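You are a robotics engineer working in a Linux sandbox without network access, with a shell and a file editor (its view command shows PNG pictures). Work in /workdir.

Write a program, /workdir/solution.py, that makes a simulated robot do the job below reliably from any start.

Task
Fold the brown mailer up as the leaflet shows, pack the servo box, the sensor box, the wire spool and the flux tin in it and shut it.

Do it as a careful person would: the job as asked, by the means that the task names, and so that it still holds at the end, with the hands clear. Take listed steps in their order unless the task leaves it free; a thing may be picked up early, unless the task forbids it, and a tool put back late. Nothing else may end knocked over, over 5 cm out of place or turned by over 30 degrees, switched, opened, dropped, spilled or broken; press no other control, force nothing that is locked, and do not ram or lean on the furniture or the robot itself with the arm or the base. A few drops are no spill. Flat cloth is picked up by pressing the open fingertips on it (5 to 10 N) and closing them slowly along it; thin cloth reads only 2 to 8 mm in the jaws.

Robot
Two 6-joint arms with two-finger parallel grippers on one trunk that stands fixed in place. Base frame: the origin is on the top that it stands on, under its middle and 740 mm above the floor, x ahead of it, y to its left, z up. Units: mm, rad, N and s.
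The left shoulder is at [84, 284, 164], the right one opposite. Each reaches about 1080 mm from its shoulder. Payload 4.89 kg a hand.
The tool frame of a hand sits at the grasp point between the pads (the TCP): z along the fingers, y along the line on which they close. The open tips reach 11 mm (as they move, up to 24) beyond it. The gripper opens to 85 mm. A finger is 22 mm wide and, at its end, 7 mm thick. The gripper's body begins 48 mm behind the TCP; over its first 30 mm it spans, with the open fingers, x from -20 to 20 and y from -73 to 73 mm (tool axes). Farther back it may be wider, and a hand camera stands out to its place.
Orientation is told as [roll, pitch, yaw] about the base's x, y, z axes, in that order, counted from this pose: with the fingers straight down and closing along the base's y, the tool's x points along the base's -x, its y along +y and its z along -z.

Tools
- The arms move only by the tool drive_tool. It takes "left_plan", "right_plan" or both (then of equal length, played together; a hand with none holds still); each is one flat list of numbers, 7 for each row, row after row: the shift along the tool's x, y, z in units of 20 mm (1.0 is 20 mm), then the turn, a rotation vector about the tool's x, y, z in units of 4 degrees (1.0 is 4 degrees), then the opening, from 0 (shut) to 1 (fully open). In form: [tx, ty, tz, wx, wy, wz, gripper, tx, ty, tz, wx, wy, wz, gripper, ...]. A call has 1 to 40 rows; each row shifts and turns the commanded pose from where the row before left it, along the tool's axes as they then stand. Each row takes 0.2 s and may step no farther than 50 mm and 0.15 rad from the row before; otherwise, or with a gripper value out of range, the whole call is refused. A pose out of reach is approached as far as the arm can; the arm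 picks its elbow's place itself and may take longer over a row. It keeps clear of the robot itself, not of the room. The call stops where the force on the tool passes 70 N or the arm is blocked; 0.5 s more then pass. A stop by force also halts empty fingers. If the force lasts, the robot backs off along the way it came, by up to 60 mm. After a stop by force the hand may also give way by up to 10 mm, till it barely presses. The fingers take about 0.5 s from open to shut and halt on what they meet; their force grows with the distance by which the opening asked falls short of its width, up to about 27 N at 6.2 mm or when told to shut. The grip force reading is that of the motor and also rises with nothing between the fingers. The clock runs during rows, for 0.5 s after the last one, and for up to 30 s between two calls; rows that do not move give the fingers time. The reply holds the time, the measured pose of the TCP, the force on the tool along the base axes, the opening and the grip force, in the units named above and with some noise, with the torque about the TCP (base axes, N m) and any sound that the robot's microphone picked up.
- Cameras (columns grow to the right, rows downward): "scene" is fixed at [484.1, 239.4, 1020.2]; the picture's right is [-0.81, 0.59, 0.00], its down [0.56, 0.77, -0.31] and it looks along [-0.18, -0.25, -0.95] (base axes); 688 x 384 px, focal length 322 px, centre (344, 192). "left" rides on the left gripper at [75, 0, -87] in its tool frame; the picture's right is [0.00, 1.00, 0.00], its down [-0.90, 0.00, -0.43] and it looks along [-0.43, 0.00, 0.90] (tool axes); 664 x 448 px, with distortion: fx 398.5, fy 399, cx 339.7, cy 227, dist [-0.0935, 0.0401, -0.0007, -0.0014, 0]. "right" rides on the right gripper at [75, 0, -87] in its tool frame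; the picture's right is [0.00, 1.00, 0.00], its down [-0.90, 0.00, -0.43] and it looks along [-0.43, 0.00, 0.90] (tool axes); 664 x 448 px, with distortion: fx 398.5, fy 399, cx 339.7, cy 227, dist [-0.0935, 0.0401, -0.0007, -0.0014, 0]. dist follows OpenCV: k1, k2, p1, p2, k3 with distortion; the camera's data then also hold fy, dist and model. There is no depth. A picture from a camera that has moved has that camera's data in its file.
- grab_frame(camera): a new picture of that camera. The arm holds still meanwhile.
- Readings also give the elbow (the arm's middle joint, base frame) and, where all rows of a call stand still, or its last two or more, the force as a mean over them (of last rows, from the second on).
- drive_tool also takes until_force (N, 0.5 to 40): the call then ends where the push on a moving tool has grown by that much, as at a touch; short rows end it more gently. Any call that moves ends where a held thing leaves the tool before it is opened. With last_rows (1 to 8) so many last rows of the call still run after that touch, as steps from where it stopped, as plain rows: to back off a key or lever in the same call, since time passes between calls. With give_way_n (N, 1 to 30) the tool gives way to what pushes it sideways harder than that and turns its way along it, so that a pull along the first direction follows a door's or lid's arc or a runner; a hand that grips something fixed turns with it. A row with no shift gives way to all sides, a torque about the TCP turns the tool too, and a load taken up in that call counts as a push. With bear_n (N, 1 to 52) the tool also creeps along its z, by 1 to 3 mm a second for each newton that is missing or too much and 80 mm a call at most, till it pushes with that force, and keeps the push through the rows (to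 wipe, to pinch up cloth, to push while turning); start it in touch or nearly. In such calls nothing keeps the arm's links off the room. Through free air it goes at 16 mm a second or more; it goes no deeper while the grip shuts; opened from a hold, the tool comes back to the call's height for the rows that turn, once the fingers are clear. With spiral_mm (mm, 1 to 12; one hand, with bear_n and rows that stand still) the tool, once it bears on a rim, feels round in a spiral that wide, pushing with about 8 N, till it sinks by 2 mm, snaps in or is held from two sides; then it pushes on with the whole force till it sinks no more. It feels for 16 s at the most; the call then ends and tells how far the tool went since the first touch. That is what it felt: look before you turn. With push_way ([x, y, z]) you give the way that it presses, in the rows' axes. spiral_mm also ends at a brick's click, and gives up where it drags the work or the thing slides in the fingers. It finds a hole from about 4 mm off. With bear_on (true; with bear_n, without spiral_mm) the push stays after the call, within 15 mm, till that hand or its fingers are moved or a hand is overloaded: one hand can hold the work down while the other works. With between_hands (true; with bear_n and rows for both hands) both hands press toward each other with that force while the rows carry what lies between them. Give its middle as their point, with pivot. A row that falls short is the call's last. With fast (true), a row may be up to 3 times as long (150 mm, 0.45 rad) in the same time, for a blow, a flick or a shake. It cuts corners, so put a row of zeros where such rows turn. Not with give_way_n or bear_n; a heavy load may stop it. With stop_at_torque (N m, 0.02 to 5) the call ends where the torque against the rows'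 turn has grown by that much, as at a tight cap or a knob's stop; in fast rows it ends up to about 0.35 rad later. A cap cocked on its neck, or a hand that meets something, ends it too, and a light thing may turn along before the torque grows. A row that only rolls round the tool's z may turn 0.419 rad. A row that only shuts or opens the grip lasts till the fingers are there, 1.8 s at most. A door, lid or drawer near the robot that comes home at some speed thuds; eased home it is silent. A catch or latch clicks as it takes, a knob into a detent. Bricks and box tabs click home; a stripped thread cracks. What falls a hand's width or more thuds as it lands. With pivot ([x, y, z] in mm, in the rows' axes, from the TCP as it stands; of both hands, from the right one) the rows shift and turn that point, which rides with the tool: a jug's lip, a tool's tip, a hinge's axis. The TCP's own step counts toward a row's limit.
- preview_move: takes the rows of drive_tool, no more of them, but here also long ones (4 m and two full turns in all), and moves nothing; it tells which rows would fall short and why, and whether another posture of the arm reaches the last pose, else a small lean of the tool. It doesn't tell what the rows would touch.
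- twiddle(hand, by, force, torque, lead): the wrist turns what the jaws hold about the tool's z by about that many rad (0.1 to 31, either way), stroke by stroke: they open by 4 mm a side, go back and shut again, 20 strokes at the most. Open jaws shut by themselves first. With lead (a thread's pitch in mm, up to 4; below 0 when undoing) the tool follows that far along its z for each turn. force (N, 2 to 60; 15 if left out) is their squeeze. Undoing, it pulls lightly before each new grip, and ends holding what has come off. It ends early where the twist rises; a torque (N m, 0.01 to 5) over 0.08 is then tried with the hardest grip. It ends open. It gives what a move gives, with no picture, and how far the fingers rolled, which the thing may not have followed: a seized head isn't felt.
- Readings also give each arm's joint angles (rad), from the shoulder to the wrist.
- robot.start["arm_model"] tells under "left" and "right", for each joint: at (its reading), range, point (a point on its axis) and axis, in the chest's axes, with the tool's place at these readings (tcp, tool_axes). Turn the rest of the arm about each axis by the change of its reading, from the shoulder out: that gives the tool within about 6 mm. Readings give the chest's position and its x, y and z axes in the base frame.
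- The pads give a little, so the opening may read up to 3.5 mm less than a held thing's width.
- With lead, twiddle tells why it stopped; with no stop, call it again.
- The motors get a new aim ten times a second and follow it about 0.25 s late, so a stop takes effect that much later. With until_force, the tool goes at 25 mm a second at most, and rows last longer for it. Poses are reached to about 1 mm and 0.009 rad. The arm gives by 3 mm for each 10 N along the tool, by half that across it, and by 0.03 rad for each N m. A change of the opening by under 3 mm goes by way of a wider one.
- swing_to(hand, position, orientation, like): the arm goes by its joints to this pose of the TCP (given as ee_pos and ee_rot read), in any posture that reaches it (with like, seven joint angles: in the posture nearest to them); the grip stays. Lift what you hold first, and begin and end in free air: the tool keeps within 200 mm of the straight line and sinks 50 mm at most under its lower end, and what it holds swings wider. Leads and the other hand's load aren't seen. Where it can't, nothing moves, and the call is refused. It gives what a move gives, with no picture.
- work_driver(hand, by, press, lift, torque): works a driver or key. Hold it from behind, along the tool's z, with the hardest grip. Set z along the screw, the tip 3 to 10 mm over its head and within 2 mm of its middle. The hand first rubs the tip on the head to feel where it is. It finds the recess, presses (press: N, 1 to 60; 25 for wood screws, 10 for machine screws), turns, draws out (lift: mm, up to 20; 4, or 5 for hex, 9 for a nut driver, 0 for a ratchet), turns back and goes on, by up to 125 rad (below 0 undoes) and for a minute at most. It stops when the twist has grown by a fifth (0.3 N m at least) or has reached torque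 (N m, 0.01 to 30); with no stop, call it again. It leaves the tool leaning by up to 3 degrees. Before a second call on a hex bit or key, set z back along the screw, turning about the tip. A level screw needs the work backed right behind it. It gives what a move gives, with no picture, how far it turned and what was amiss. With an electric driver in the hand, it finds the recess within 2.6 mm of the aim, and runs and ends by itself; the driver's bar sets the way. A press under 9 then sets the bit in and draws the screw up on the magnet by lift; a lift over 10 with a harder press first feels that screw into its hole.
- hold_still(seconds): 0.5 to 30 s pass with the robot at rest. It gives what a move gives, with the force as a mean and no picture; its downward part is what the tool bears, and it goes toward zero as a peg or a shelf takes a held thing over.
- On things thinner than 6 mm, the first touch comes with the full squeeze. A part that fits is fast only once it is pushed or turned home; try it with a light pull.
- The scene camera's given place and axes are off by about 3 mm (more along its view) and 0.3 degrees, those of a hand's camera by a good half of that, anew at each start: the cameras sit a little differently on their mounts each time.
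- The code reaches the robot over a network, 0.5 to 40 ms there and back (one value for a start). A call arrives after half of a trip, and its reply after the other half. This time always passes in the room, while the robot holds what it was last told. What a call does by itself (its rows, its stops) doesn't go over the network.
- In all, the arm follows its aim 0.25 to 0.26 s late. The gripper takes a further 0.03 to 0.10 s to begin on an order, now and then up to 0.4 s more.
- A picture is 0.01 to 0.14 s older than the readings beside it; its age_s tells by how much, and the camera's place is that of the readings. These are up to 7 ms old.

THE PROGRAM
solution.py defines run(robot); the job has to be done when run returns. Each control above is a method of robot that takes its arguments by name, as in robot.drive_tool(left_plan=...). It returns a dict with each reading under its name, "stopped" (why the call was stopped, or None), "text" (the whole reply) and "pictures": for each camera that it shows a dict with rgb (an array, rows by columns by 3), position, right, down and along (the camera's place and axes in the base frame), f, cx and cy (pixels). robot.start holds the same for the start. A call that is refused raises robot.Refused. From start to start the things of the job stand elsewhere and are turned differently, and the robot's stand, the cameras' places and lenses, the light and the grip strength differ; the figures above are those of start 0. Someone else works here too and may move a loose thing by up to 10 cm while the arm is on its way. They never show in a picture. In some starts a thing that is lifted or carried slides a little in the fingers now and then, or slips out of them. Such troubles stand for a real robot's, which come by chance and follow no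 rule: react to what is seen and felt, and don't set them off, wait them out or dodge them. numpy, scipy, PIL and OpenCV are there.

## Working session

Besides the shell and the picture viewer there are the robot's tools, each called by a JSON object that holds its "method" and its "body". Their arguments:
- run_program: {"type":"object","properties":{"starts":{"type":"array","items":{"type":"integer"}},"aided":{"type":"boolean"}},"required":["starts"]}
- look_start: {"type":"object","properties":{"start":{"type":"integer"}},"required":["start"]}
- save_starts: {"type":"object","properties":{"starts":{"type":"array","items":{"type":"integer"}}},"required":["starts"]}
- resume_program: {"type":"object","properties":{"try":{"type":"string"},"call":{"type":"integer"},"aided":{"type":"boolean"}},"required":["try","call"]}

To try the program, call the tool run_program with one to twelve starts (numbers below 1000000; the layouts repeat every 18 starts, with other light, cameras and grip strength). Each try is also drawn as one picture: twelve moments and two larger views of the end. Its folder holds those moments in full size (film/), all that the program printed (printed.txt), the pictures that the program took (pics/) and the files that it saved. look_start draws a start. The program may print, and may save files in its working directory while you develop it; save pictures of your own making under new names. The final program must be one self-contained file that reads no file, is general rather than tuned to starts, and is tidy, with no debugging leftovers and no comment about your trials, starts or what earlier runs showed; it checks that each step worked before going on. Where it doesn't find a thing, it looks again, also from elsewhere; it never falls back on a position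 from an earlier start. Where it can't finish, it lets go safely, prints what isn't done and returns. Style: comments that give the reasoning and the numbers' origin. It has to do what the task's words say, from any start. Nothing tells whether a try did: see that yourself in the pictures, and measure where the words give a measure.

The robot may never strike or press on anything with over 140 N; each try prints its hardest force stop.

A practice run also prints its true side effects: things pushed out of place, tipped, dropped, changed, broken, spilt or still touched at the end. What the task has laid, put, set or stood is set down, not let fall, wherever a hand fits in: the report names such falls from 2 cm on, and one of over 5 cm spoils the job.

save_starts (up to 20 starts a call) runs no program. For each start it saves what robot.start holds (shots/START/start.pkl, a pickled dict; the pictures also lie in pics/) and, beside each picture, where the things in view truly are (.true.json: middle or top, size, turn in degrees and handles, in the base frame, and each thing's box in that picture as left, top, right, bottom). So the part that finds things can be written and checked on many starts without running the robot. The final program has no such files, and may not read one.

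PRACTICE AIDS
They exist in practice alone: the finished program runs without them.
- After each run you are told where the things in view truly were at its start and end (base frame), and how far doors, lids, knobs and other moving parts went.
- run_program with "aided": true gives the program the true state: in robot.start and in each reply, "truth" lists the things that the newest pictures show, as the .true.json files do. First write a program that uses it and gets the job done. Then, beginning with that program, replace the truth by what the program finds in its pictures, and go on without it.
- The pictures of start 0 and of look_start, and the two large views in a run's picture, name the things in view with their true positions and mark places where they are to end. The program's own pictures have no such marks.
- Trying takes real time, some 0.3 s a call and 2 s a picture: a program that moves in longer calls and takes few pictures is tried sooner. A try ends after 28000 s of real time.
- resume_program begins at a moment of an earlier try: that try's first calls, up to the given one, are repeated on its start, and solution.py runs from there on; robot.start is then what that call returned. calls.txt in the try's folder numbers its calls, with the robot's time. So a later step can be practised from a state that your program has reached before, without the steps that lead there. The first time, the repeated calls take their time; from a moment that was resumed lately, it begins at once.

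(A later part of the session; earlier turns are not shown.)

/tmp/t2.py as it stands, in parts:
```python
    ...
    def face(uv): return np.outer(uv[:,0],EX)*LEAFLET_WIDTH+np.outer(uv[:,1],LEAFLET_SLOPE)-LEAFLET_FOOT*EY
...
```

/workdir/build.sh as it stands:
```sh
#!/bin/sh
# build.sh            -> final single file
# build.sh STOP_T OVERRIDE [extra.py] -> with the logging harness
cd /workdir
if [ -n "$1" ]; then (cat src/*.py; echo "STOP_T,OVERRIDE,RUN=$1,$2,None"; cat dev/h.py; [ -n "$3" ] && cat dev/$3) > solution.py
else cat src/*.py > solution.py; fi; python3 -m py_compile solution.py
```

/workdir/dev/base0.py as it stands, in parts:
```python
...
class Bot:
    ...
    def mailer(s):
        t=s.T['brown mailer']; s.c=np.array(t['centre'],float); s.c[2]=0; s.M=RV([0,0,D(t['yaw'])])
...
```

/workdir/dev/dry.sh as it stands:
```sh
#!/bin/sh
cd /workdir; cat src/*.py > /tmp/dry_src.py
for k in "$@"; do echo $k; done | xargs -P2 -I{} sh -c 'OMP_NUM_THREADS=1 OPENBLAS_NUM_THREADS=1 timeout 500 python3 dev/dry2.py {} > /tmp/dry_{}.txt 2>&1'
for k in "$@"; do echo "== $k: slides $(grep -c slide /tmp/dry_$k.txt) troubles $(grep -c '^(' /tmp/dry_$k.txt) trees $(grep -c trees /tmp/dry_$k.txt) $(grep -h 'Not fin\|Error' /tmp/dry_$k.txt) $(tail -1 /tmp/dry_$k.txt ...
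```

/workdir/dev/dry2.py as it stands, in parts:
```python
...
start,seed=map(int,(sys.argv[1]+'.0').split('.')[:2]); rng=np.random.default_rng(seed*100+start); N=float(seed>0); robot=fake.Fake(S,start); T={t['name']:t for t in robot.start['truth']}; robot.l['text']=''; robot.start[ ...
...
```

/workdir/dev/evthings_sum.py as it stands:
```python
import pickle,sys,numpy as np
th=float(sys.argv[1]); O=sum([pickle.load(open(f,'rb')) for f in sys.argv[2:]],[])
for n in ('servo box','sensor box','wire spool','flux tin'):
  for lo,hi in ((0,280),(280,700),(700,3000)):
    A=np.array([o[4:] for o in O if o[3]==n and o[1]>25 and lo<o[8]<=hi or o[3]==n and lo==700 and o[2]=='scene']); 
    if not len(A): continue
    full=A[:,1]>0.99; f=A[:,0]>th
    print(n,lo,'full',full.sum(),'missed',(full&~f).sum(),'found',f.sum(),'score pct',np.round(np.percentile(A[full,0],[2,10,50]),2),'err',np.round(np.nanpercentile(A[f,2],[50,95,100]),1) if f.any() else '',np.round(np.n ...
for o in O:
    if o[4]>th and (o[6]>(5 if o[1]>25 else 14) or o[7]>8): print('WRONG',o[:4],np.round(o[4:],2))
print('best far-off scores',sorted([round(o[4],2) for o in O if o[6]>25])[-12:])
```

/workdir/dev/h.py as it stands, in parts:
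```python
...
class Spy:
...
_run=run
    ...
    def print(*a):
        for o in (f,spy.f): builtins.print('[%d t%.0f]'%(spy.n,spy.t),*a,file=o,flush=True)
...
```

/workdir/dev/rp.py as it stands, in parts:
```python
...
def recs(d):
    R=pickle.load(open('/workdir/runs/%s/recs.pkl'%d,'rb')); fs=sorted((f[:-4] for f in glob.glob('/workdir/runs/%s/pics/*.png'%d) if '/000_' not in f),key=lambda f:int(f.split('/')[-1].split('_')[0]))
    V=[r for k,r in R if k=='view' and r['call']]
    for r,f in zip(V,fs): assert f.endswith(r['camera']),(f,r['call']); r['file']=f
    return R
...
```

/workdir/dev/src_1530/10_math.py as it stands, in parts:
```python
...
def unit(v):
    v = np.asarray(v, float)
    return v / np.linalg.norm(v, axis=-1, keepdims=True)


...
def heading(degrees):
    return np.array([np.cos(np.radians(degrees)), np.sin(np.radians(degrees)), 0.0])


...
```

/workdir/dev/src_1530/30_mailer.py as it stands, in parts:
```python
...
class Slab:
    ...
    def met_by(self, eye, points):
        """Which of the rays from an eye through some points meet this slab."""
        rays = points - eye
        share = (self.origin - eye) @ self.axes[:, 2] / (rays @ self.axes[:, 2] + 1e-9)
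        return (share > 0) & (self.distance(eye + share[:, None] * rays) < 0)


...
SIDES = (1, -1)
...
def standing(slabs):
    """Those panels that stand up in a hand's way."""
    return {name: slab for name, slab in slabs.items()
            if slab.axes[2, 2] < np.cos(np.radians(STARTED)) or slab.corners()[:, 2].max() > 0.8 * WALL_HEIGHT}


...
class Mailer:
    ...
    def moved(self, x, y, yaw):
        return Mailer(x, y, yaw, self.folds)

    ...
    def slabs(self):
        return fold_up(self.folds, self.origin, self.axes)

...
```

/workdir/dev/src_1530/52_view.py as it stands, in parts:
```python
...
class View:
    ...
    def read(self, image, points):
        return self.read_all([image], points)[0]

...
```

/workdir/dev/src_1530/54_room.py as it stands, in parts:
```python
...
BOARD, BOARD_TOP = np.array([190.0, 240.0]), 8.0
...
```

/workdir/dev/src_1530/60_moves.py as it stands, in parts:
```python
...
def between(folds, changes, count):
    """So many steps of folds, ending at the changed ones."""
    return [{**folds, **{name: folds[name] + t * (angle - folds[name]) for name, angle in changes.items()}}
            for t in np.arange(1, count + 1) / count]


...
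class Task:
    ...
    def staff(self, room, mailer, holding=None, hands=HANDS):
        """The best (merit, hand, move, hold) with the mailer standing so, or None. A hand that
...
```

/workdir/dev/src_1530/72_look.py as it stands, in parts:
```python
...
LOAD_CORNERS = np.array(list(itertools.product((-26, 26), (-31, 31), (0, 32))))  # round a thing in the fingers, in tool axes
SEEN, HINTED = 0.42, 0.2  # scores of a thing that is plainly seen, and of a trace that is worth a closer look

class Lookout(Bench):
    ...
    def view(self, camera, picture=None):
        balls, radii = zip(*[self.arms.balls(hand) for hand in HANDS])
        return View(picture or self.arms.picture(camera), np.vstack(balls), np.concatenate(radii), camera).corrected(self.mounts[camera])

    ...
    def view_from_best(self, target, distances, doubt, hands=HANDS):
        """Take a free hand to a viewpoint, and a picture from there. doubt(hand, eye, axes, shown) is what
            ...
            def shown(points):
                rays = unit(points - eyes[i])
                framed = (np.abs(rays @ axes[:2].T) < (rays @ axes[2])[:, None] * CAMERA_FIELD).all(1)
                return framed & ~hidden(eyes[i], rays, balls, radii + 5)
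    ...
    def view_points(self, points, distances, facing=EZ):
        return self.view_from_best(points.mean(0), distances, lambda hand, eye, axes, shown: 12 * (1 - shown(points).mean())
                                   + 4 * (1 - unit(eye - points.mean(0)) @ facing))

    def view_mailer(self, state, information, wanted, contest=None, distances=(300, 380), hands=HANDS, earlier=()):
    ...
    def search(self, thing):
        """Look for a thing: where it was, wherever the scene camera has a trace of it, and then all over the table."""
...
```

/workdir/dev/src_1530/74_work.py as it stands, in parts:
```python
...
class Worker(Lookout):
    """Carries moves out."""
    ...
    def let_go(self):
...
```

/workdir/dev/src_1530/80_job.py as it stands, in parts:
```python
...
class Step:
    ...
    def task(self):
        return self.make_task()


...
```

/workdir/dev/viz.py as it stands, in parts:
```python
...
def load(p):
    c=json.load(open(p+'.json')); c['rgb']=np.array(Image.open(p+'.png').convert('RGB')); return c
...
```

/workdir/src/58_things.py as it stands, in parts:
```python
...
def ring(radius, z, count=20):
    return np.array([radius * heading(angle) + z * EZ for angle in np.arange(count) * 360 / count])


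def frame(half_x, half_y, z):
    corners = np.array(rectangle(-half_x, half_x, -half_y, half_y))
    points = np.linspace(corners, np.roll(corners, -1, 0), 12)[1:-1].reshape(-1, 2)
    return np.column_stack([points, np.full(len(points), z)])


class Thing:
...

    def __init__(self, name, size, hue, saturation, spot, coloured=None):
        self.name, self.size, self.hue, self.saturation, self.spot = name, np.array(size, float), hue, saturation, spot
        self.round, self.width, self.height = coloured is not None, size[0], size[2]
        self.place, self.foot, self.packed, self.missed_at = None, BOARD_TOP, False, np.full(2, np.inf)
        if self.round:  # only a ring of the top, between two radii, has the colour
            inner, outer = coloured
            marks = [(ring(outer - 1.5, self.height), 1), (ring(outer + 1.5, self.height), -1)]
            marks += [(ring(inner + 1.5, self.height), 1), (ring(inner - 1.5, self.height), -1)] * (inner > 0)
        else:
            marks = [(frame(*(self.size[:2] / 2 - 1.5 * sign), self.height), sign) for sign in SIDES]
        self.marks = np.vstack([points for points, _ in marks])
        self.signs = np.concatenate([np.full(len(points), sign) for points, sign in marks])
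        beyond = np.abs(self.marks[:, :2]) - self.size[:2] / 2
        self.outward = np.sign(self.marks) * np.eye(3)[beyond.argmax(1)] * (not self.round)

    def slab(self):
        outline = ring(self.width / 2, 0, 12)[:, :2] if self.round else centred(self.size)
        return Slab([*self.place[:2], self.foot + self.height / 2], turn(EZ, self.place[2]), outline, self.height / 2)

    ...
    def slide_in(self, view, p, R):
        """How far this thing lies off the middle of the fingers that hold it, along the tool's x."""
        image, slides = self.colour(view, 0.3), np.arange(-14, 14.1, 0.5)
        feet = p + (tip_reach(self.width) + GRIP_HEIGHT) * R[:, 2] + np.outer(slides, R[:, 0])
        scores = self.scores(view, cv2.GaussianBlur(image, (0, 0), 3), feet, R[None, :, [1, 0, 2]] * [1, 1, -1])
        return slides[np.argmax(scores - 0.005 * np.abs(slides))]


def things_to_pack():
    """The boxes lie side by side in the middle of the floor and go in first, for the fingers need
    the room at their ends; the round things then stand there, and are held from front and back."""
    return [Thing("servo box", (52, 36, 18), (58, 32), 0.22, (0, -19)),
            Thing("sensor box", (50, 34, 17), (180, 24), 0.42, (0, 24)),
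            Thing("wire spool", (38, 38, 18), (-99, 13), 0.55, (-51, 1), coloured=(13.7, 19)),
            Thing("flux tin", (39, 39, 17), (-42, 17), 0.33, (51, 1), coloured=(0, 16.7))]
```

```bash
cd /workdir && cat > /tmp/e.py <<'EOF'
from dev.sub import *
f='src/58_things.py'
between(f,"    def __init__(self, name, size, hue","    def slab(self):",'''    def __init__(self, name, size, hue, saturation, spot, rings=()):
        self.name, self.size, self.hue, self.saturation, self.spot = name, np.array(size, float), hue, saturation, spot
        self.round, self.width, self.height = bool(rings), size[0], size[2]
        self.place, self.foot, self.packed, self.missed_at = None, BOARD_TOP, False, np.full(2, np.inf)
        marks = ([(ring(radius, self.height), sign) for radius, sign in rings]
                 or [(frame(*(self.size[:2] / 2 - 1.5 * sign), self.height), sign) for sign in SIDES])
        self.marks = np.vstack([points for points, _ in marks])
        self.signs = np.concatenate([np.full(len(points), sign) for points, sign in marks])
        nearest_side = (np.abs(self.marks[:, :2]) - self.size[:2] / 2).argmax(1)
        self.outward = np.sign(self.marks) * np.eye(3)[nearest_side] * (not self.round)

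''')
sub(f,"coloured=(13.7, 19))","[(11.5, -1), (16.3, 1), (21, -1)])")
sub(f,"coloured=(0, 16.7))","[(15.2, 1), (18.2, -1)])")
sub('src/72_look.py',"SEEN, HINTED = 0.42, 0.2","SEEN, HINTED = 0.6, 0.2")
EOF
PYTHONPATH=. python3 /tmp/e.py; (python3 dev/evthings.py '05[0-4]_*' /tmp/ev2.pkl &) ; python3 dev/evthings.py '05[5-7]_*' /tmp/ev1.pkl; sleep 8; python3 dev/evthings_sum.py 0.6 /tmp/ev1.pkl /tmp/ev2.pkl; python3 - <<'EOF'
import pickle,numpy as np
O=sum([pickle.load(open(f,'rb')) for f in ('/tmp/ev1.pkl','/tmp/ev2.pkl')],[])
for o in O:
    if o[5]>0.99 and o[4]<0.6 and o[1]>25 and o[2]!='scene': print(o[:4],np.round(o[4:],2).tolist())
EOF
dev/drysum.sh 10 11
```

```text
servo box 0 full 159 missed 2 found 184 score pct [0.67 0.75 0.91] err [0.8 1.8 3.9] [0.4 1.4 5.3]
servo box 280 full 76 missed 9 found 72 score pct [0.   0.58 0.76] err [1.2 2.4 2.7] [0.3 1.3 2.3]
servo box 700 full 42 missed 34 found 10 score pct [0.22 0.23 0.31] err [3.3 4.3 4.3] [0.6 0.8 0.8]
sensor box 0 full 129 missed 1 found 162 score pct [0.66 0.81 0.9 ] err [0.7 1.5 2.2] [0.5 1.9 3.9]
sensor box 280 full 97 missed 12 found 103 score pct [0.   0.57 0.83] err [0.8 1.8 3.3] [0.4 1.5 3.5]
sensor box 700 full 41 missed 39 found 2 score pct [0.24 0.25 0.37] err [6.4 9.4 9.8] [0.4 0.6 0.6]
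wire spool 0 full 179 missed 4 found 181 score pct [0.61 0.75 0.87] err [0.8 1.8 2.7] [0. 0. 0.]
wire spool 280 full 134 missed 15 found 123 score pct [0.   0.6  0.73] err [0.9 2.2 3. ] [0. 0. 0.]
wire spool 700 full 45 missed 45 found 0 score pct [0.  0.  0.2] err  
flux tin 0 full 157 missed 6 found 170 score pct [0.55 0.75 0.92] err [0.8 1.6 2.3] [0. 0. 0.]
flux tin 280 full 129 missed 15 found 122 score pct [0.   0.6  0.88] err [0.9 1.8 3. ] [0. 0. 0.]
flux tin 700 full 43 missed 39 found 7 score pct [0.1  0.16 0.45] err [ 2.5 10.  10.1] [0. 0. 0.]
best far-off scores [0.28, 0.29, 0.29, 0.31, 0.31, 0.32, 0.32, 0.32, 0.32, 0.34, 0.36, 0.38]
('055_start63', 386, 'right', 'sensor box') [0.58, 1.0, 1.1, 0.5, 216.54]
('055_start63', 390, 'right', 'flux tin') [0.47, 1.0, 1.23, 0.0, 425.99]
('055_start63', 408, 'right', 'flux tin') [0.0, 1.0, nan, nan, 405.94]
('055_start63', 439, 'right', 'flux tin') [0.48, 1.0, 0.76, 0.0, 217.47]
('055_start82', 384, 'left', 'flux tin') [0.41, 1.0, 1.01, 0.0, 437.26]
('055_start86', 525, 'right', 'servo box') [0.44, 1.0, 3.23, 0.0, 227.51]
('055_start86', 527, 'right', 'servo box') [0.46, 1.0, 1.51, 0.0, 421.29]
('055_start86', 549, 'right', 'sensor box') [0.31, 1.0, 0.82, 0.0, 420.67]
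('055_start86', 553, 'right', 'sensor box') [0.54, 1.0, 4.04, 0.0, 410.5]
('056_start101', 524, 'left', 'flux tin') [0.6, 1.0, 1.48, 0.0, 301.84]
('056_start106', 505, 'left', 'flux tin') [0.58, 1.0, 0.13, 0.0, 235.26]
('056_start75', 434, 'left', 'wire spool') [0.31, 1.0, 14.77, 0.0, 396.39]
('056_start75', 494, 'left', 'wire spool') [0.0, 1.0, nan, nan, 589.69]
('056_start79', 442, 'right', 'flux tin') [0.0, 1.0, nan, nan, 402.19]
('057_start100', 495, 'right', 'flux tin') [0.51, 1.0, 1.6, 0.0, 216.3]
('057_start89', 370, 'right', 'sensor box') [0.56, 1.0, 0.82, 0.6, 409.62]
('057_start89', 370, 'right', 'flux tin') [0.41, 1.0, 1.17, 0.0, 445.19]
('057_start89', 398, 'right', 'servo box') [0.59, 1.0, 0.64, 0.1, 447.55]
('057_start89', 418, 'left', 'servo box') [0.0, 1.0, nan, nan, 460.32]
('057_start89', 418, 'left', 'sensor box') [0.0, 1.0, nan, nan, 421.89]
('057_start89', 418, 'left', 'wire spool') [0.0, 1.0, nan, nan, 399.2]
('057_start89', 418, 'left', 'flux tin') [0.0, 1.0, nan, nan, 481.52]
('057_start89', 425, 'right', 'servo box') [0.0, 1.0, nan, nan, 420.5]
('057_start89', 425, 'right', 'sensor box') [0.0, 1.0, nan, nan, 383.93]
('057_start89', 425, 'right', 'wire spool') [0.0, 1.0, nan, nan, 359.21]
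('057_start89', 425, 'right', 'flux tin') [0.0, 1.0, nan, nan, 443.18]
('057_start89', 427, 'right', 'sensor box') [0.13, 1.0, 27.52, 11.4, 410.22]
('057_start89', 427, 'right', 'flux tin') [0.36, 1.0, 0.6, 0.0, 445.77]
('057_start89', 429, 'right', 'servo box') [0.0, 1.0, nan, nan, 460.46]
('057_start89', 429, 'right', 'sensor box') [0.0, 1.0, nan, nan, 421.48]
('057_start89', 429, 'right', 'wire spool') [0.0, 1.0, nan, nan, 399.02]
('057_start89', 429, 'right', 'flux tin') [0.0, 1.0, nan, nan, 481.44]
('057_start89', 462, 'left', 'sensor box') [0.0, 1.0, nan, nan, 461.73]
('057_start89', 462, 'left', 'wire spool') [0.0, 1.0, nan, nan, 446.3]
('057_start89', 462, 'left', 'flux tin') [0.6, 1.0, 1.7, 0.0, 504.38]
('057_start89', 465, 'right', 'servo box') [0.0, 1.0, nan, nan, 371.6]
('057_start89', 478, 'right', 'flux tin') [0.54, 1.0, 0.67, 0.0, 232.02]
('057_start89', 492, 'right', 'wire spool') [0.0, 1.0, nan, nan, 319.16]
('057_start92', 385, 'right', 'flux tin') [0.58, 1.0, 0.71, 0.0, 247.4]
('057_start96', 379, 'right', 'wire spool') [0.0, 1.0, nan, nan, 229.79]
('051_start69', 500, 'right', 'servo box') [0.5, 1.0, 1.13, 1.0, 225.44]
('051_start83', 466, 'left', 'flux tin') [0.0, 1.0, nan, nan, 222.93]
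('052_start59', 373, 'right', 'wire spool') [0.3, 1.0, 2.66, 0.0, 227.42]
('052_start62', 561, 'left', 'servo box') [0.57, 1.0, 18.69, 3.1, 453.18]
('052_start62', 561, 'left', 'wire spool') [0.48, 1.0, 3.08, 0.0, 459.86]
('052_start62', 592, 'right', 'sensor box') [0.59, 1.0, 0.69, 0.9, 561.89]
('052_start62', 592, 'right', 'wire spool') [0.45, 1.0, 1.92, 0.0, 643.47]
('052_start62', 611, 'right', 'wire spool') [0.58, 1.0, 1.62, 0.0, 458.84]
('052_start62', 658, 'right', 'wire spool') [0.44, 1.0, 1.2, 0.0, 452.74]
('052_start62', 662, 'left', 'sensor box') [0.54, 1.0, 3.02, 0.4, 409.93]
('052_start68', 460, 'left', 'flux tin') [0.0, 1.0, nan, nan, 367.93]
('052_start68', 462, 'left', 'servo box') [0.57, 1.0, 1.03, 0.5, 489.61]
('052_start68', 464, 'left', 'servo box') [0.56, 1.0, 1.44, 0.5, 527.49]
('052_start70', 400, 'right', 'wire spool') [0.58, 1.0, 2.95, 0.0, 468.84]
('052_start70', 422, 'right', 'sensor box') [0.54, 1.0, 0.71, 1.0, 445.07]
('052_start70', 553, 'right', 'wire spool') [0.6, 1.0, 2.09, 0.0, 463.5]
('052_start70', 559, 'right', 'wire spool') [0.6, 1.0, 2.54, 0.0, 468.62]
('053_start54', 404, 'right', 'wire spool') [0.02, 1.0, 16.66, 0.0, 230.75]
('053_start78', 366, 'right', 'wire spool') [0.57, 1.0, 1.27, 0.0, 232.27]
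('053_start88', 505, 'left', 'sensor box') [0.57, 1.0, 0.94, 3.2, 420.98]
('054_start61', 361, 'right', 'flux tin') [0.0, 1.0, nan, nan, 443.17]
('054_start63', 428, 'right', 'flux tin') [0.6, 1.0, 1.02, 0.0, 384.84]
('054_start63', 488, 'right', 'flux tin') [0.42, 1.0, 0.85, 0.0, 382.54]
('054_start63', 520, 'right', 'wire spool') [0.57, 1.0, 0.79, 0.0, 500.33]
seed 10 done 17
10.10.txt:  2 (the right arm has no free way);  END t=1035 cpu=34 pics=89
seed 11 done 17
3.11.txt:  1 (the right arm has no free way);  END t=989 cpu=24 pics=92
```

```bash
cd /workdir && grep -n "def met_by" -B1 -A10 src/30_mailer.py; grep -n "def standing" -A5 src/*.py; cat > /tmp/e.py <<'EOF'
from dev.sub import *
f='src/72_look.py'
sub(f,"SEEN, HINTED = 0.6, 0.2","SEEN, HINTED = 0.55, 0.2")
sub(f,'''        return self.view_from_best(points.mean(0), distances, lambda hand, eye, axes, shown: 12 * (1 - shown(points).mean())
                                   + 4 * (1 - unit(eye - points.mean(0)) @ facing))
''','''        """A view of as many of some points as can be seen past the robot and the mailer, if possible from the side that they face."""
        screens = standing(self.mailer.slabs()).values()

        def doubt(hand, eye, axes, shown):
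            visible = np.all([shown(points)] + [~screen.met_by(eye, points) for screen in screens], axis=0)
            return 12 * (1 - visible.mean()) + 4 * (1 - unit(eye - points.mean(0)) @ facing)
        return self.view_from_best(points.mean(0), distances, doubt)
''')
EOF
PYTHONPATH=. python3 /tmp/e.py; cat > /tmp/a.py <<'EOF'
exec(open('/workdir/dev/rp.py').read())
import re
TH={t.name:t for t in things_to_pack()}; E=collections.defaultdict(list)
for dd in sorted(glob.glob('/workdir/runs/05[2-7]_*')):
    d=dd.split('/')[-1]; name=None
    try: R=recs(d)
    except Exception: continue
    for l in open(dd+'/log.txt'):
        m=re.search(r'\] pack the (.*)',l)
        if m: name=m[1]
        m=re.match(r'\[(\d+) t\d+\]\s+slide_in (\S+) \[\s*(\S+)',l)
        if m:
            r=[r for k,r in R if k=='view' and r['call']==int(m[1])][0]
            E[name].append((float(m[3]),float(m[2]),TH[name].slide_in(view(d,r,False),*r['pose'])))
for n,e in E.items():
    e=np.array(e); print(n,'true',e[:,0],'\n old',e[:,1]-e[:,0],'\n new',e[:,2]-e[:,0])
EOF
python3 /tmp/a.py
```

```text
31-
32:    def met_by(self, eye, points):
33-        """Which of the rays from an eye through some points meet this slab."""
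34-        rays = points - eye
35-        share = (self.origin - eye) @ self.axes[:, 2] / (rays @ self.axes[:, 2] + 1e-9)
36-        return (share > 0) & (self.distance(eye + share[:, None] * rays) < 0)
37-
38-
39-def rectangle(x0, x1, y0, y1):
40-    return [(x0, y0), (x1, y0), (x1, y1), (x0, y1)]
41-
42-
src/30_mailer.py:134:def standing(slabs):
src/30_mailer.py-135-    """Those panels that stand up in a hand's way."""
src/30_mailer.py-136-    return {name: slab for name, slab in slabs.items()
src/30_mailer.py-137-            if slab.axes[2, 2] < np.cos(np.radians(STARTED)) or slab.corners()[:, 2].max() > 0.8 * WALL_HEIGHT}
src/30_mailer.py-138-
src/30_mailer.py-139-
--
src/56_fit.py:119:    def standing_out(self, eye):
src/56_fit.py-120-        return np.isinf(card_met(eye, self.inset[None], *self.frames)[0])
src/56_fit.py-121-
src/56_fit.py-122-    def doubts(self, eye, shown):
src/56_fit.py-123-        """From 0 to 1 for each rival: how little a picture from there would tell about it."""
src/56_fit.py-124-        return np.exp(-((self.standing_out(eye) & shown(self.spots)) @ self.owners) / 3)
servo box true [-1.4  1.  -0.2  0.7  0.9  1.   0.3 -0.2  1.4  0.8 -0.9  0.4 -0.1  1.   0.2  1.1  0.4 -1.8 -1.2  0.7  0.  -0.3  0.3 -0.1  1.7  0.7 -2.2 -0.8  0.4  0.7] 
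 old [-0.1  0.5 -1.3  1.3 -0.4  1.5  0.2  0.2  0.1  0.2  0.4 -0.4 -0.9 -0.5  0.3 -1.1  0.6 -1.7  2.2 -0.2 -0.5  1.3  0.2 -0.4 -0.2 -0.7  2.2  0.8  1.1 -0.2] 
 new [-0.6  1.  -1.3  1.3 -0.4  1.5  0.2  0.2  0.1  0.2  0.4 -0.4 -0.4 -0.5  0.3 -1.1  0.6 -1.2  2.2 -0.2 -0.5  1.3  0.2 -0.4  0.3 -0.2  2.2  0.8  1.1 -0.7]
sensor box true [-0.8  1.  -0.4 -0.3  1.7 -0.1 -0.9  1.  -0.1 -1.9  1.3 -0.1 -0.7 -0.3  0.6 -0.2 -0.9 -1.5  1.1  1.   0.1  0.6 -1.9  0.3 -1.9 -0.2  0.6  3.  -0.7] 
 old [ 0.8 -0.5  0.4 -0.7  0.3 -0.4  0.9  0.  -0.4 -0.1 -0.3  1.6  1.2  1.8 -0.1  0.2  0.9  1.5  0.4  2.   1.9 -0.1  0.4 -0.8  0.4  1.2  0.4  1.5  0.7] 
 new [ 0.8 -0.5  0.4 -0.7 -0.2 -0.9  0.9  0.  -0.4 -0.1 -0.3  1.6  0.7  1.8 -0.1  0.2  0.9  1.5  0.4  2.   1.9 -0.1  0.4 -0.8 -0.1  1.2  0.4  1.5  0.7]
wire spool true [ 0.6 -0.6 -0.4 -0.2  0.3 -1.7 -1.1 -0.2  0.8  0.8  0.6 -1.3 -0.1  1.1  1.6  0.2  0.9 -0.5 -1.4  1.3 -1.3 -2.3 -1.   1.1 -0.3  0.7 -0.5 -1.3  0.3] 
 old [ 0.4  1.6  0.9  1.7  0.2  1.2  1.6  1.7  0.2  0.2 -1.1  1.8  0.6  0.9  0.4 -1.7  1.1  1.   2.4  0.2  2.3  0.8 -1.  -2.1  1.3  0.8  2.  -0.2  0.7] 
 new [ 0.4  1.6  0.4  1.2 -0.3  0.7  1.6  1.2  0.2 -0.3 -1.1  1.3  0.6  0.9 -0.1 -2.2  0.6  1.   2.4  0.2  1.8  0.8 -1.  -2.1  0.8  0.8  2.  -0.7  0.2]
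flux tin true [-0.1  1.9 -0.5 -0.5  0.1 -1.4  0.3 -0.5 -0.2 -0.1  0.3 -0.8  1.  -0.3 -1.9  3.4  1.9 -1.7 -1.6  1.5 -0.6 -0.6 -0.   2.7  0.8  0.7 -1.9 -1.   0.9] 
 old [ 0.1  0.6  1.  -3.  -0.1  0.4 -0.3  0.5 -1.3  0.1  0.2 -0.7 -1.   1.8 -0.6 -3.4  0.6  1.7 -1.4 -0.5  0.6  0.6 -2.  -0.7 -1.3 -1.2  0.4  0.5  1.1] 
 new [ 0.6  2.1  1.5 -3.  -0.1  0.9  0.7  1.  -0.3 -0.4  0.2 -0.7 -0.5  2.8 -0.1 -2.9  1.1  1.7 -1.4  0.   2.1  0.6 -2.  -0.2 -1.3 -0.2  1.4  1.5  1.6]
```

```bash
cd /workdir && cat > dev/x30.py <<'EOF'

def RUN(robot):
    rng=np.random.default_rng(int(abs(robot.start['left_ee_pos'][0])*10)); at={int(rng.integers(0,5)),int(rng.integers(5,12)),int(rng.integers(13,18))}; count=[0,0]; which=int(rng.integers(0,4))
    old=Worker.prepare
    def prepare(b,task):
        if count[0] in at:
            b.let_go()
            for _ in range(30):
                d=np.r_[(rng.uniform(60,100)*heading(rng.uniform(0,360)))[:2],rng.uniform(-15,15)]
                m=b.mailer.moved(*(b.mailer.place+d))
                if task.staff(b.room,m,None): print('(INJECT mailer',d,')'); b.mailer=m; break
        count[0]+=1
        return old(b,task)
    Worker.prepare=prepare
    old2=Worker.pick_up
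    def pick_up(b,t,g,h):
        if count[1]==which:
            d=np.r_[(rng.uniform(60,100)*heading(rng.uniform(0,360)))[:2],rng.uniform(-30,30)]; t.place=t.place+d; print('(INJECT',t.name,d,')')
        count[1]+=1
        return old2(b,t,g,h)
    Worker.pick_up=pick_up
    _run(robot)
EOF
./build.sh 4000 0 x30.py && timeout 400 dev/dry.sh 5.1 17.1
```

```text
== 5.1: slides 5 troubles 0 trees 2  END t=925 cpu=24 pics=87
== 17.1: slides 6 troubles 0 trees 0  END t=889 cpu=22 pics=83
```

{"method": "run_program", "body": {"starts": [90,93,97,99,102,104], "aided": true}}

```text
start 90: the program ran to its end; ended at 1115 s after 557 calls; force stops 0; side effects: none; picture: runs/058_start90/film.png
truly, at the start (base frame, mm): brown mailer middle [306.0, -88.0, 2.0], turned 73.0 degrees; servo box middle [228.0, 219.0, 17.0], turned 17.0 degrees; brown mailer inside top [302.0, -87.0, 3.0], turned 73.0 degrees; sensor box middle [289.0, 351.0, 17.0], turned 7.0 degrees; wire spool middle [315.0, 239.0, 17.0], turned 13.0 degrees; flux tin middle [201.0, 331.0, 17.0], turned 33.0 degrees; brown mailer right wall top middle [351.0, 60.0, 2.0], turned to 0.0 degrees (shut 90.0, open 0.0); brown mailer right outer wall middle [342.0, 29.0, 2.0], turned to -0.0 degrees (shut 90.0, open 0.0); brown mailer right inner wall middle [361.0, 91.0, 2.0], turned to 0.0 degrees (shut 90.0, open 0.0); brown mailer right front ear middle [420.0, -3.0, 2.0], turned to -0.0 degrees (shut 90.0, open 0.0); brown mailer right back ear middle [259.0, 47.0, 2.0], turned to 0.0 degrees (shut 90.0, open 0.0); brown mailer front wall middle [387.0, -113.0, 2.0], turned to 0.0 degrees (shut 90.0, open 0.0); packing board middle [258.0, 287.0, 4.0], turned 13.0 degrees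; brown mailer back wall middle [224.0, -62.0, 2.0], turned to -0.0 degrees (shut 90.0, open 0.0); brown mailer right lid wing middle [173.0, 61.0, 2.0], turned to 0.0 degrees (shut 90.0, open 0.0); brown mailer lid middle [144.0, -38.0, 2.0], turned to -0.0 degrees (shut 90.0, open 0.0)
truly, at the end (base frame, mm): brown mailer middle [199.0, 38.0, 2.0], turned -136.0 degrees; brown mailer left wall top middle [264.0, 100.0, 59.0], turned to 92.4 degrees (shut 90.0, open 0.0); brown mailer right wall top middle [134.0, -25.0, 59.0], turned to 92.3 degrees (shut 90.0, open 0.0); brown mailer left lid wing middle [257.0, 93.0, 36.0], turned to 94.0 degrees (shut 90.0, open 0.0); brown mailer left outer wall middle [267.0, 102.0, 31.0], turned to 89.5 degrees (shut 90.0, open 0.0); brown mailer left inner wall middle [261.0, 98.0, 31.0], turned to 86.9 degrees (shut 90.0, open 0.0); brown mailer lid middle [199.0, 37.0, 57.0], turned to 91.1 degrees (shut 90.0, open 0.0); brown mailer left front ear middle [242.0, 123.0, 30.0], turned to 89.5 degrees (shut 90.0, open 0.0); brown mailer right lid wing middle [142.0, -18.0, 36.0], turned to 94.6 degrees (shut 90.0, open 0.0); brown mailer right inner wall middle [137.0, -22.0, 31.0], turned to 87.0 degrees (shut 90.0, open 0.0); brown mailer right outer wall middle [132.0, -27.0, 31.0], turned to 89.5 degrees (shut 90.0, open 0.0); brown mailer right front ear middle [112.0, -2.0, 30.0], turned to 89.5 degrees (shut 90.0, open 0.0); brown mailer back wall middle [238.0, -3.0, 31.0], turned to 91.3 degrees (shut 90.0, open 0.0); brown mailer tuck flap middle [162.0, 76.0, 29.0], turned to 88.5 degrees (shut 90.0, open 0.0); brown mailer front wall middle [160.0, 79.0, 30.0], turned to 88.8 degrees (shut 90.0, open 0.0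); packing board middle [258.0, 287.0, 4.0], turned 13.0 degrees
truly, parts that move: brown mailer right wall top turns from 90 (shut) to 0 (open) degrees: 0 at the start, 0 to 99.2 on the way, 92.3 at the end; brown mailer right outer wall turns from 90 (shut) to 0 (open) degrees: -0 at the start, -0 to 90.3 on the way, 89.5 at the end; brown mailer right inner wall turns from 90 (shut) to 0 (open) degrees: 0 at the start, 0 to 109.8 on the way, 87 at the end; brown mailer right front ear turns from 90 (shut) to 0 (open) degrees: -0 at the start, -27.9 to 153.5 on the way, 89.5 at the end; brown mailer right back ear turns from 90 (shut) to 0 (open) degrees: 0 at the start, -12.6 to 153.7 on the way, 89.5 at the end; brown mailer front wall turns from 90 (shut) to 0 (open) degrees: 0 at the start, 0 to 146.3 on the way, 88.8 at the end; brown mailer back wall turns from 90 (shut) to 0 (open) degrees: -0 at the start, -0 to 140.9 on the way, 91.3 at the end; brown mailer right lid wing turns from 90 (shut) to 0 (open) degrees: 0 at the start, 0 to 159.1 on the way, 94.6 at the end

start 93: the program ran to its end; ended at 713 s after 312 calls; force stops 0; side effects: none; picture: runs/058_start93/film.png
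truly, at the start (base frame, mm): brown mailer middle [302.0, -85.0, 2.0], turned 120.0 degrees; servo box middle [269.0, 204.0, 17.0], turned 36.0 degrees; brown mailer inside top [298.0, -87.0, 3.0], turned 120.0 degrees; sensor box middle [284.0, 350.0, 17.0], turned 26.0 degrees; wire spool middle [345.0, 252.0, 17.0], turned 32.0 degrees; flux tin middle [208.0, 301.0, 17.0], turned 52.0 degrees; packing board middle [275.0, 279.0, 4.0], turned 32.0 degrees; brown mailer front wall middle [375.0, -42.0, 2.0], turned to 0.0 degrees (shut 90.0, open 0.0); brown mailer left front ear middle [432.0, -142.0, 2.0], turned to -0.0 degrees (shut 90.0, open 0.0); brown mailer right inner wall middle [208.0, 77.0, 2.0], turned to 0.0 degrees (shut 90.0, open 0.0); brown mailer right front ear middle [317.0, 57.0, 2.0], turned to -0.0 degrees (shut 90.0, open 0.0); brown mailer right wall top middle [224.0, 49.0, 2.0], turned to 0.0 degrees (shut 90.0, open 0.0); brown mailer left outer wall middle [363.0, -190.0, 2.0], turned to -0.0 degrees (shut 90.0, open 0.0); brown mailer right outer wall middle [240.0, 21.0, 2.0], turned to -0.0 degrees (shut 90.0, open 0.0); brown mailer left wall top middle [379.0, -218.0, 2.0], turned to 0.0 degrees (shut 90.0, open 0.0); brown mailer left inner wall middle [395.0, -246.0, 2.0], turned to 0.0 degrees (shut 90.0, open 0.0)
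truly, at the end (base frame, mm): brown mailer middle [279.0, 14.0, 30.0], turned -165.0 degrees; servo box middle [269.0, 204.0, 17.0], turned 36.0 degrees; brown mailer inside top [281.0, 10.0, 30.0], turned -165.0 degrees; sensor box middle [284.0, 350.0, 17.0], turned 26.0 degrees; wire spool middle [345.0, 252.0, 17.0], turned 32.0 degrees; flux tin middle [208.0, 301.0, 17.0], turned 52.0 degrees; brown mailer tuck flap middle [338.0, -211.0, 21.0], turned to 51.7 degrees (shut 90.0, open 0.0); brown mailer left lid wing middle [420.0, -117.0, 2.0], turned to 0.6 degrees (shut 90.0, open 0.0); brown mailer lid middle [320.0, -142.0, 2.0], turned to -0.9 degrees (shut 90.0, open 0.0); brown mailer left back ear middle [410.0, -31.0, 2.0], turned to 0.1 degrees (shut 90.0, open 0.0); brown mailer back wall middle [299.0, -61.0, 2.0], turned to 30.6 degrees (shut 90.0, open 0.0); brown mailer left front ear middle [380.0, 83.0, 86.0], turned to -11.7 degrees (shut 90.0, open 0.0); brown mailer front wall middle [270.0, 49.0, 84.0], turned to 86.4 degrees (shut 90.0, open 0.0); brown mailer left outer wall middle [398.0, 45.0, 30.0], turned to 0.0 degrees (shut 90.0, open 0.0); brown mailer right lid wing middle [220.0, -169.0, 2.0], turned to 0.3 degrees (shut 90.0, open 0.0); brown mailer left wall top middle [429.0, 53.0, 30.0], turned to -0.0 degrees (shut 90.0, open 0.0)
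truly, parts that move: brown mailer front wall turns from 90 (shut) to 0 (open) degrees: 0 at the start, 0 to 145.6 on the way, 86.4 at the end; brown mailer left front ear turns from 90 (shut) to 0 (open) degrees: -0 at the start, -25.8 to -0 on the way, -11.7 at the end; brown mailer right inner wall turns from 90 (shut) to 0 (open) degrees: 0 at the start, 0 to 0 on the way, -0 at the end; brown mailer right front ear turns from 90 (shut) to 0 (open) degrees: -0 at the start, -25.8 to -0 on the way, -8.5 at the end; brown mailer right wall top turns from 90 (shut) to 0 (open) degrees: 0 at the start, 0 to 0 on the way, -0 at the end; brown mailer left outer wall turns from 90 (shut) to 0 (open) degrees: -0 at the start, -0 to 0.1 on the way, 0 at the end; brown mailer right outer wall turns from 90 (shut) to 0 (open) degrees: -0 at the start, -0 to 0.6 on the way, 0 at the end; brown mailer left wall top turns from 90 (shut) to 0 (open) degrees: 0 at the start, 0 to 0 on the way, -0 at the end

start 97: the program ran to its end; ended at 1233 s after 623 calls; force stops 1, the hardest at 70 N; side effects: none; picture: runs/058_start97/film.png
truly, at the start (base frame, mm): brown mailer middle [212.0, -92.0, 2.0], turned 62.0 degrees; servo box middle [186.0, 205.0, 17.0], turned 103.0 degrees; brown mailer inside top [209.0, -90.0, 3.0], turned 62.0 degrees; flux tin middle [73.0, 187.0, 17.0], turned 119.0 degrees; brown mailer right front ear middle [340.0, -29.0, 2.0], turned to -0.0 degrees (shut 90.0, open 0.0); packing board middle [120.0, 240.0, 4.0], turned 99.0 degrees; brown mailer right inner wall middle [298.0, 74.0, 2.0], turned to 0.0 degrees (shut 90.0, open 0.0); brown mailer right wall top middle [284.0, 46.0, 2.0], turned to 0.0 degrees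 (shut 90.0, open 0.0); brown mailer right outer wall middle [269.0, 17.0, 2.0], turned to -0.0 degrees (shut 90.0, open 0.0); brown mailer front wall middle [288.0, -131.0, 2.0], turned to 0.0 degrees (shut 90.0, open 0.0); brown mailer right back ear middle [191.0, 49.0, 2.0], turned to 0.0 degrees (shut 90.0, open 0.0); brown mailer right lid wing middle [109.0, 79.0, 2.0], turned to 0.0 degrees (shut 90.0, open 0.0)
truly, at the end (base frame, mm): brown mailer middle [235.0, 23.0, 2.0], turned -138.0 degrees; brown mailer left wall top middle [302.0, 84.0, 59.0], turned to 93.1 degrees (shut 90.0, open 0.0); brown mailer left lid wing middle [296.0, 76.0, 36.0], turned to 94.1 degrees (shut 90.0, open 0.0); brown mailer left outer wall middle [304.0, 86.0, 31.0], turned to 89.5 degrees (shut 90.0, open 0.0); brown mailer left back ear middle [323.0, 60.0, 30.0], turned to 89.5 degrees (shut 90.0, open 0.0); brown mailer left inner wall middle [299.0, 81.0, 31.0], turned to 86.2 degrees (shut 90.0, open 0.0); brown mailer lid middle [237.0, 21.0, 57.0], turned to 93.2 degrees (shut 90.0, open 0.0); brown mailer back wall middle [274.0, -19.0, 31.0], turned to 89.2 degrees (shut 90.0, open 0.0); brown mailer tuck flap middle [200.0, 62.0, 29.0], turned to 86.1 degrees (shut 90.0, open 0.0); brown mailer front wall middle [197.0, 65.0, 30.0], turned to 88.7 degrees (shut 90.0, open 0.0); brown mailer right wall top middle [169.0, -38.0, 60.0], turned to 88.5 degrees (shut 90.0, open 0.0); brown mailer right lid wing middle [178.0, -33.0, 36.0], turned to 95.3 degrees (shut 90.0, open 0.0); brown mailer right inner wall middle [172.0, -35.0, 31.0], turned to 90.8 degrees (shut 90.0, open 0.0); brown mailer right back ear middle [190.0, -61.0, 30.0], turned to 89.5 degrees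 (shut 90.0, open 0.0); brown mailer right outer wall middle [166.0, -40.0, 31.0], turned to 89.5 degrees (shut 90.0, open 0.0); packing board middle [120.0, 240.0, 4.0], turned 99.0 degrees
truly, parts that move: brown mailer right front ear turns from 90 (shut) to 0 (open) degrees: -0 at the start, -37.5 to 148.5 on the way, 89.5 at the end; brown mailer right inner wall turns from 90 (shut) to 0 (open) degrees: 0 at the start, -0.1 to 109.1 on the way, 90.8 at the end; brown mailer right wall top turns from 90 (shut) to 0 (open) degrees: 0 at the start, -0.1 to 99 on the way, 88.5 at the end; brown mailer right outer wall turns from 90 (shut) to 0 (open) degrees: -0 at the start, -0 to 90.3 on the way, 89.5 at the end; brown mailer front wall turns from 90 (shut) to 0 (open) degrees: 0 at the start, 0 to 149.1 on the way, 88.7 at the end; brown mailer right back ear turns from 90 (shut) to 0 (open) degrees: 0 at the start, -7.6 to 149.9 on the way, 89.5 at the end; brown mailer right lid wing turns from 90 (shut) to 0 (open) degrees: 0 at the start, 0 to 160.3 on the way, 95.3 at the end; brown mailer back wall turns from 90 (shut) to 0 (open) degrees: -0 at the start, -0 to 138.5 on the way, 89.2 at the end

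start 99: the program ran to its end; ended at 1342 s after 674 calls; force stops 0; side effects: none; picture: runs/058_start99/film.png
truly, at the start (base frame, mm): brown mailer middle [252.0, -144.0, 2.0], turned 57.0 degrees; servo box middle [146.0, 192.0, 17.0], turned 101.0 degrees; brown mailer inside top [249.0, -142.0, 3.0], turned 57.0 degrees; wire spool middle [135.0, 281.0, 17.0], turned 97.0 degrees; flux tin middle [32.0, 177.0, 17.0], turned 117.0 degrees; brown mailer right front ear middle [385.0, -93.0, 2.0], turned to -0.0 degrees (shut 90.0, open 0.0); brown mailer right inner wall middle [353.0, 13.0, 2.0], turned to 0.0 degrees (shut 90.0, open 0.0); brown mailer right wall top middle [336.0, -14.0, 2.0], turned to 0.0 degrees (shut 90.0, open 0.0); brown mailer right outer wall middle [319.0, -41.0, 2.0], turned to -0.0 degrees (shut 90.0, open 0.0); brown mailer front wall middle [324.0, -190.0, 2.0], turned to 0.0 degrees (shut 90.0, open 0.0); brown mailer right back ear middle [244.0, -2.0, 2.0], turned to 0.0 degrees (shut 90.0, open 0.0); packing board middle [81.0, 229.0, 4.0], turned 97.0 degrees; brown mailer back wall middle [180.0, -97.0, 2.0], turned to -0.0 degrees (shut 90.0, open 0.0)
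truly, at the end (base frame, mm): brown mailer middle [294.0, -124.0, 2.0], turned 150.0 degrees; brown mailer right wall top middle [216.0, -78.0, 59.0], turned to 92.4 degrees (shut 90.0, open 0.0); brown mailer lid middle [292.0, -127.0, 57.0], turned to 94.0 degrees (shut 90.0, open 0.0); brown mailer right lid wing middle [222.0, -86.0, 36.0], turned to 93.2 degrees (shut 90.0, open 0.0); brown mailer right inner wall middle [219.0, -80.0, 31.0], turned to 86.9 degrees (shut 90.0, open 0.0); brown mailer right outer wall middle [213.0, -76.0, 31.0], turned to 89.5 degrees (shut 90.0, open 0.0); brown mailer back wall middle [265.0, -173.0, 31.0], turned to 88.3 degrees (shut 90.0, open 0.0); brown mailer left wall top middle [371.0, -169.0, 59.0], turned to 91.4 degrees (shut 90.0, open 0.0); brown mailer tuck flap middle [320.0, -78.0, 29.0], turned to 85.2 degrees (shut 90.0, open 0.0); brown mailer front wall middle [322.0, -75.0, 30.0], turned to 89.6 degrees (shut 90.0, open 0.0); brown mailer left lid wing middle [362.0, -167.0, 36.0], turned to 93.5 degrees (shut 90.0, open 0.0); brown mailer left inner wall middle [368.0, -167.0, 31.0], turned to 87.9 degrees (shut 90.0, open 0.0); brown mailer left back ear middle [355.0, -197.0, 30.0], turned to 89.5 degrees (shut 90.0, open 0.0); brown mailer left outer wall middle [374.0, -171.0, 31.0], turned to 89.5 degrees (shut 90.0, open 0.0)
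truly, parts that move: brown mailer right front ear turns from 90 (shut) to 0 (open) degrees: -0 at the start, -27.9 to 149.8 on the way, 89.5 at the end; brown mailer right inner wall turns from 90 (shut) to 0 (open) degrees: 0 at the start, 0 to 108 on the way, 86.9 at the end; brown mailer right wall top turns from 90 (shut) to 0 (open) degrees: 0 at the start, 0 to 99.1 on the way, 92.4 at the end; brown mailer right outer wall turns from 90 (shut) to 0 (open) degrees: -0 at the start, -0 to 90.5 on the way, 89.5 at the end; brown mailer front wall turns from 90 (shut) to 0 (open) degrees: 0 at the start, 0 to 146.8 on the way, 89.6 at the end; brown mailer right back ear turns from 90 (shut) to 0 (open) degrees: 0 at the start, -14.3 to 154.3 on the way, 89.5 at the end; brown mailer back wall turns from 90 (shut) to 0 (open) degrees: -0 at the start, -0.1 to 141.7 on the way, 88.3 at the end; brown mailer right lid wing turns from 90 (shut) to 0 (open) degrees: 0 at the start, 0 to 157.4 on the way, 93.2 at the end

start 102: the program ran to its end; ended at 1324 s after 665 calls; force stops 0; side effects: none; picture: runs/058_start102/film.png
truly, at the start (base frame, mm): brown mailer middle [200.0, -107.0, 2.0], turned 127.0 degrees; servo box middle [203.0, 317.0, 17.0], turned -96.0 degrees; brown mailer inside top [197.0, -110.0, 3.0], turned 127.0 degrees; sensor box middle [302.0, 209.0, 17.0], turned -106.0 degrees; wire spool middle [188.0, 228.0, 17.0], turned -100.0 degrees; flux tin middle [317.0, 298.0, 17.0], turned -80.0 degrees; packing board middle [255.0, 263.0, 4.0], turned -100.0 degrees; brown mailer front wall middle [268.0, -56.0, 2.0], turned to 0.0 degrees (shut 90.0, open 0.0); brown mailer left front ear middle [337.0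, -148.0, 2.0], turned to -0.0 degrees (shut 90.0, open 0.0); brown mailer right front ear middle [199.0, 35.0, 2.0], turned to -0.0 degrees (shut 90.0, open 0.0); brown mailer left outer wall middle [274.0, -205.0, 2.0], turned to -0.0 degrees (shut 90.0, open 0.0); brown mailer left inner wall middle [313.0, -256.0, 2.0], turned to 0.0 degrees (shut 90.0, open 0.0)
truly, at the end (base frame, mm): brown mailer middle [293.0, -2.0, 2.0], turned 123.0 degrees; brown mailer left wall top middle [342.0, -78.0, 60.0], turned to 90.1 degrees (shut 90.0, open 0.0); brown mailer left outer wall middle [343.0, -81.0, 31.0], turned to 89.5 degrees (shut 90.0, open 0.0); brown mailer left lid wing middle [332.0, -73.0, 36.0], turned to 93.6 degrees (shut 90.0, open 0.0); brown mailer left inner wall middle [340.0, -75.0, 31.0], turned to 89.2 degrees (shut 90.0, open 0.0); brown mailer left back ear middle [313.0, -96.0, 31.0], turned to 89.5 degrees (shut 90.0, open 0.0); brown mailer lid middle [288.0, -5.0, 57.0], turned to 96.4 degrees (shut 90.0, open 0.0); brown mailer front wall middle [341.0, 28.0, 30.0], turned to 89.8 degrees (shut 90.0, open 0.0); brown mailer tuck flap middle [336.0, 25.0, 29.0], turned to 82.5 degrees (shut 90.0, open 0.0); brown mailer right wall top middle [245.0, 74.0, 59.0], turned to 92.2 degrees (shut 90.0, open 0.0); brown mailer back wall middle [244.0, -34.0, 31.0], turned to 86.0 degrees (shut 90.0, open 0.0); brown mailer right lid wing middle [245.0, 63.0, 36.0], turned to 93.1 degrees (shut 90.0, open 0.0); brown mailer right back ear middle [216.0, 56.0, 31.0], turned to 89.5 degrees (shut 90.0, open 0.0); brown mailer right inner wall middle [247.0, 71.0, 31.0], turned to 87.1 degrees (shut 90.0, open 0.0); brown mailer right outer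 wall middle [243.0, 77.0, 31.0], turned to 89.5 degrees (shut 90.0, open 0.0)
truly, parts that move: brown mailer front wall turns from 90 (shut) to 0 (open) degrees: 0 at the start, 0 to 146.4 on the way, 89.8 at the end; brown mailer left front ear turns from 90 (shut) to 0 (open) degrees: -0 at the start, -27.9 to 149.1 on the way, 90 at the end; brown mailer right front ear turns from 90 (shut) to 0 (open) degrees: -0 at the start, -27.9 to 152.1 on the way, 89.5 at the end; brown mailer left outer wall turns from 90 (shut) to 0 (open) degrees: -0 at the start, -0 to 90.4 on the way, 89.5 at the end; brown mailer left inner wall turns from 90 (shut) to 0 (open) degrees: 0 at the start, 0 to 109.7 on the way, 89.2 at the end; brown mailer left wall top turns from 90 (shut) to 0 (open) degrees: 0 at the start, 0 to 98.5 on the way, 90.1 at the end; brown mailer left back ear turns from 90 (shut) to 0 (open) degrees: 0 at the start, -13.8 to 147.9 on the way, 89.5 at the end; brown mailer back wall turns from 90 (shut) to 0 (open) degrees: -0 at the start, -0.1 to 141.5 on the way, 86 at the end

start 104: the program ran to its end; ended at 1626 s after 785 calls; force stops 1, the hardest at 70 N; side effects: none; picture: runs/058_start104/film.png
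truly, at the start (base frame, mm): brown mailer middle [56.0, -205.0, 2.0], turned -65.0 degrees; servo box middle [420.0, -596.0, 17.0], turned 77.0 degrees; brown mailer inside top [60.0, -203.0, 3.0], turned -65.0 degrees; sensor box middle [336.0, -476.0, 17.0], turned 67.0 degrees; wire spool middle [446.0, -510.0, 17.0], turned 73.0 degrees; flux tin middle [310.0, -562.0, 17.0], turned 93.0 degrees; mailer leaflet middle [361.0, 45.0, 133.0], turned -56.0 degrees; brown mailer tuck flap middle [282.0, -99.0, 2.0], turned to -0.0 degrees (shut 90.0, open 0.0); brown mailer lid middle [210.0, -133.0, 2.0], turned to -0.0 degrees (shut 90.0, open 0.0); brown mailer right lid wing middle [254.0, -226.0, 2.0], turned to 0.0 degrees (shut 90.0, open 0.0); brown mailer left lid wing middle [167.0, -39.0, 2.0], turned to 0.0 degrees (shut 90.0, open 0.0); brown mailer back wall middle [134.0, -169.0, 2.0], turned to -0.0 degrees (shut 90.0, open 0.0); brown mailer right back ear middle [181.0, -273.0, 2.0], turned to 0.0 degrees (shut 90.0, open 0.0); brown mailer left back ear middle [84.0, -65.0, 2.0], turned to 0.0 degrees (shut 90.0, open 0.0); packing board middle [376.0, -535.0, 4.0], turned 73.0 degrees
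truly, at the end (base frame, mm): brown mailer middle [241.0, -101.0, 2.0], turned -65.0 degrees; brown mailer right wall top middle [279.0, -182.0, 59.0], turned to 92.1 degrees (shut 90.0, open 0.0); brown mailer right outer wall middle [281.0, -185.0, 31.0], turned to 89.5 degrees (shut 90.0, open 0.0); brown mailer right lid wing middle [277.0, -173.0, 36.0], turned to 93.7 degrees (shut 90.0, open 0.0); brown mailer right inner wall middle [278.0, -179.0, 31.0], turned to 87.2 degrees (shut 90.0, open 0.0); brown mailer lid middle [243.0, -100.0, 57.0], turned to 93.2 degrees (shut 90.0, open 0.0); brown mailer tuck flap middle [193.0, -123.0, 29.0], turned to 86.2 degrees (shut 90.0, open 0.0); brown mailer front wall middle [190.0, -125.0, 30.0], turned to 90.1 degrees (shut 90.0, open 0.0); brown mailer back wall middle [292.0, -76.0, 31.0], turned to 89.2 degrees (shut 90.0, open 0.0); brown mailer left wall top middle [202.0, -19.0, 59.0], turned to 92.2 degrees (shut 90.0, open 0.0); brown mailer left lid wing middle [209.0, -27.0, 36.0], turned to 93.7 degrees (shut 90.0, open 0.0); brown mailer left inner wall middle [204.0, -23.0, 31.0], turned to 87.0 degrees (shut 90.0, open 0.0); mailer leaflet middle [361.0, 45.0, 133.0], turned -56.0 degrees; brown mailer left outer wall middle [201.0, -16.0, 31.0], turned to 89.5 degrees (shut 90.0, open 0.0); packing board middle [376.0, -535.0, 4.0], turned 73.0 degrees
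truly, parts that move: brown mailer tuck flap turns from 90 (shut) to 0 (open) degrees: -0 at the start, -0 to 113.5 on the way, 86.2 at the end; brown mailer lid turns from 90 (shut) to 0 (open) degrees: -0 at the start, -45.7 to 93.2 on the way, 93.2 at the end; brown mailer right lid wing turns from 90 (shut) to 0 (open) degrees: 0 at the start, 0 to 157.8 on the way, 93.7 at the end; brown mailer left lid wing turns from 90 (shut) to 0 (open) degrees: 0 at the start, 0 to 157.6 on the way, 93.7 at the end; brown mailer back wall turns from 90 (shut) to 0 (open) degrees: -0 at the start, -0.1 to 138.3 on the way, 89.2 at the end; brown mailer right back ear turns from 90 (shut) to 0 (open) degrees: 0 at the start, -7.3 to 148.1 on the way, 89.5 at the end; brown mailer left back ear turns from 90 (shut) to 0 (open) degrees: 0 at the start, -7.3 to 153.8 on the way, 89.5 at the end; brown mailer right inner wall turns from 90 (shut) to 0 (open) degrees: 0 at the start, 0 to 110.2 on the way, 87.2 at the end
```

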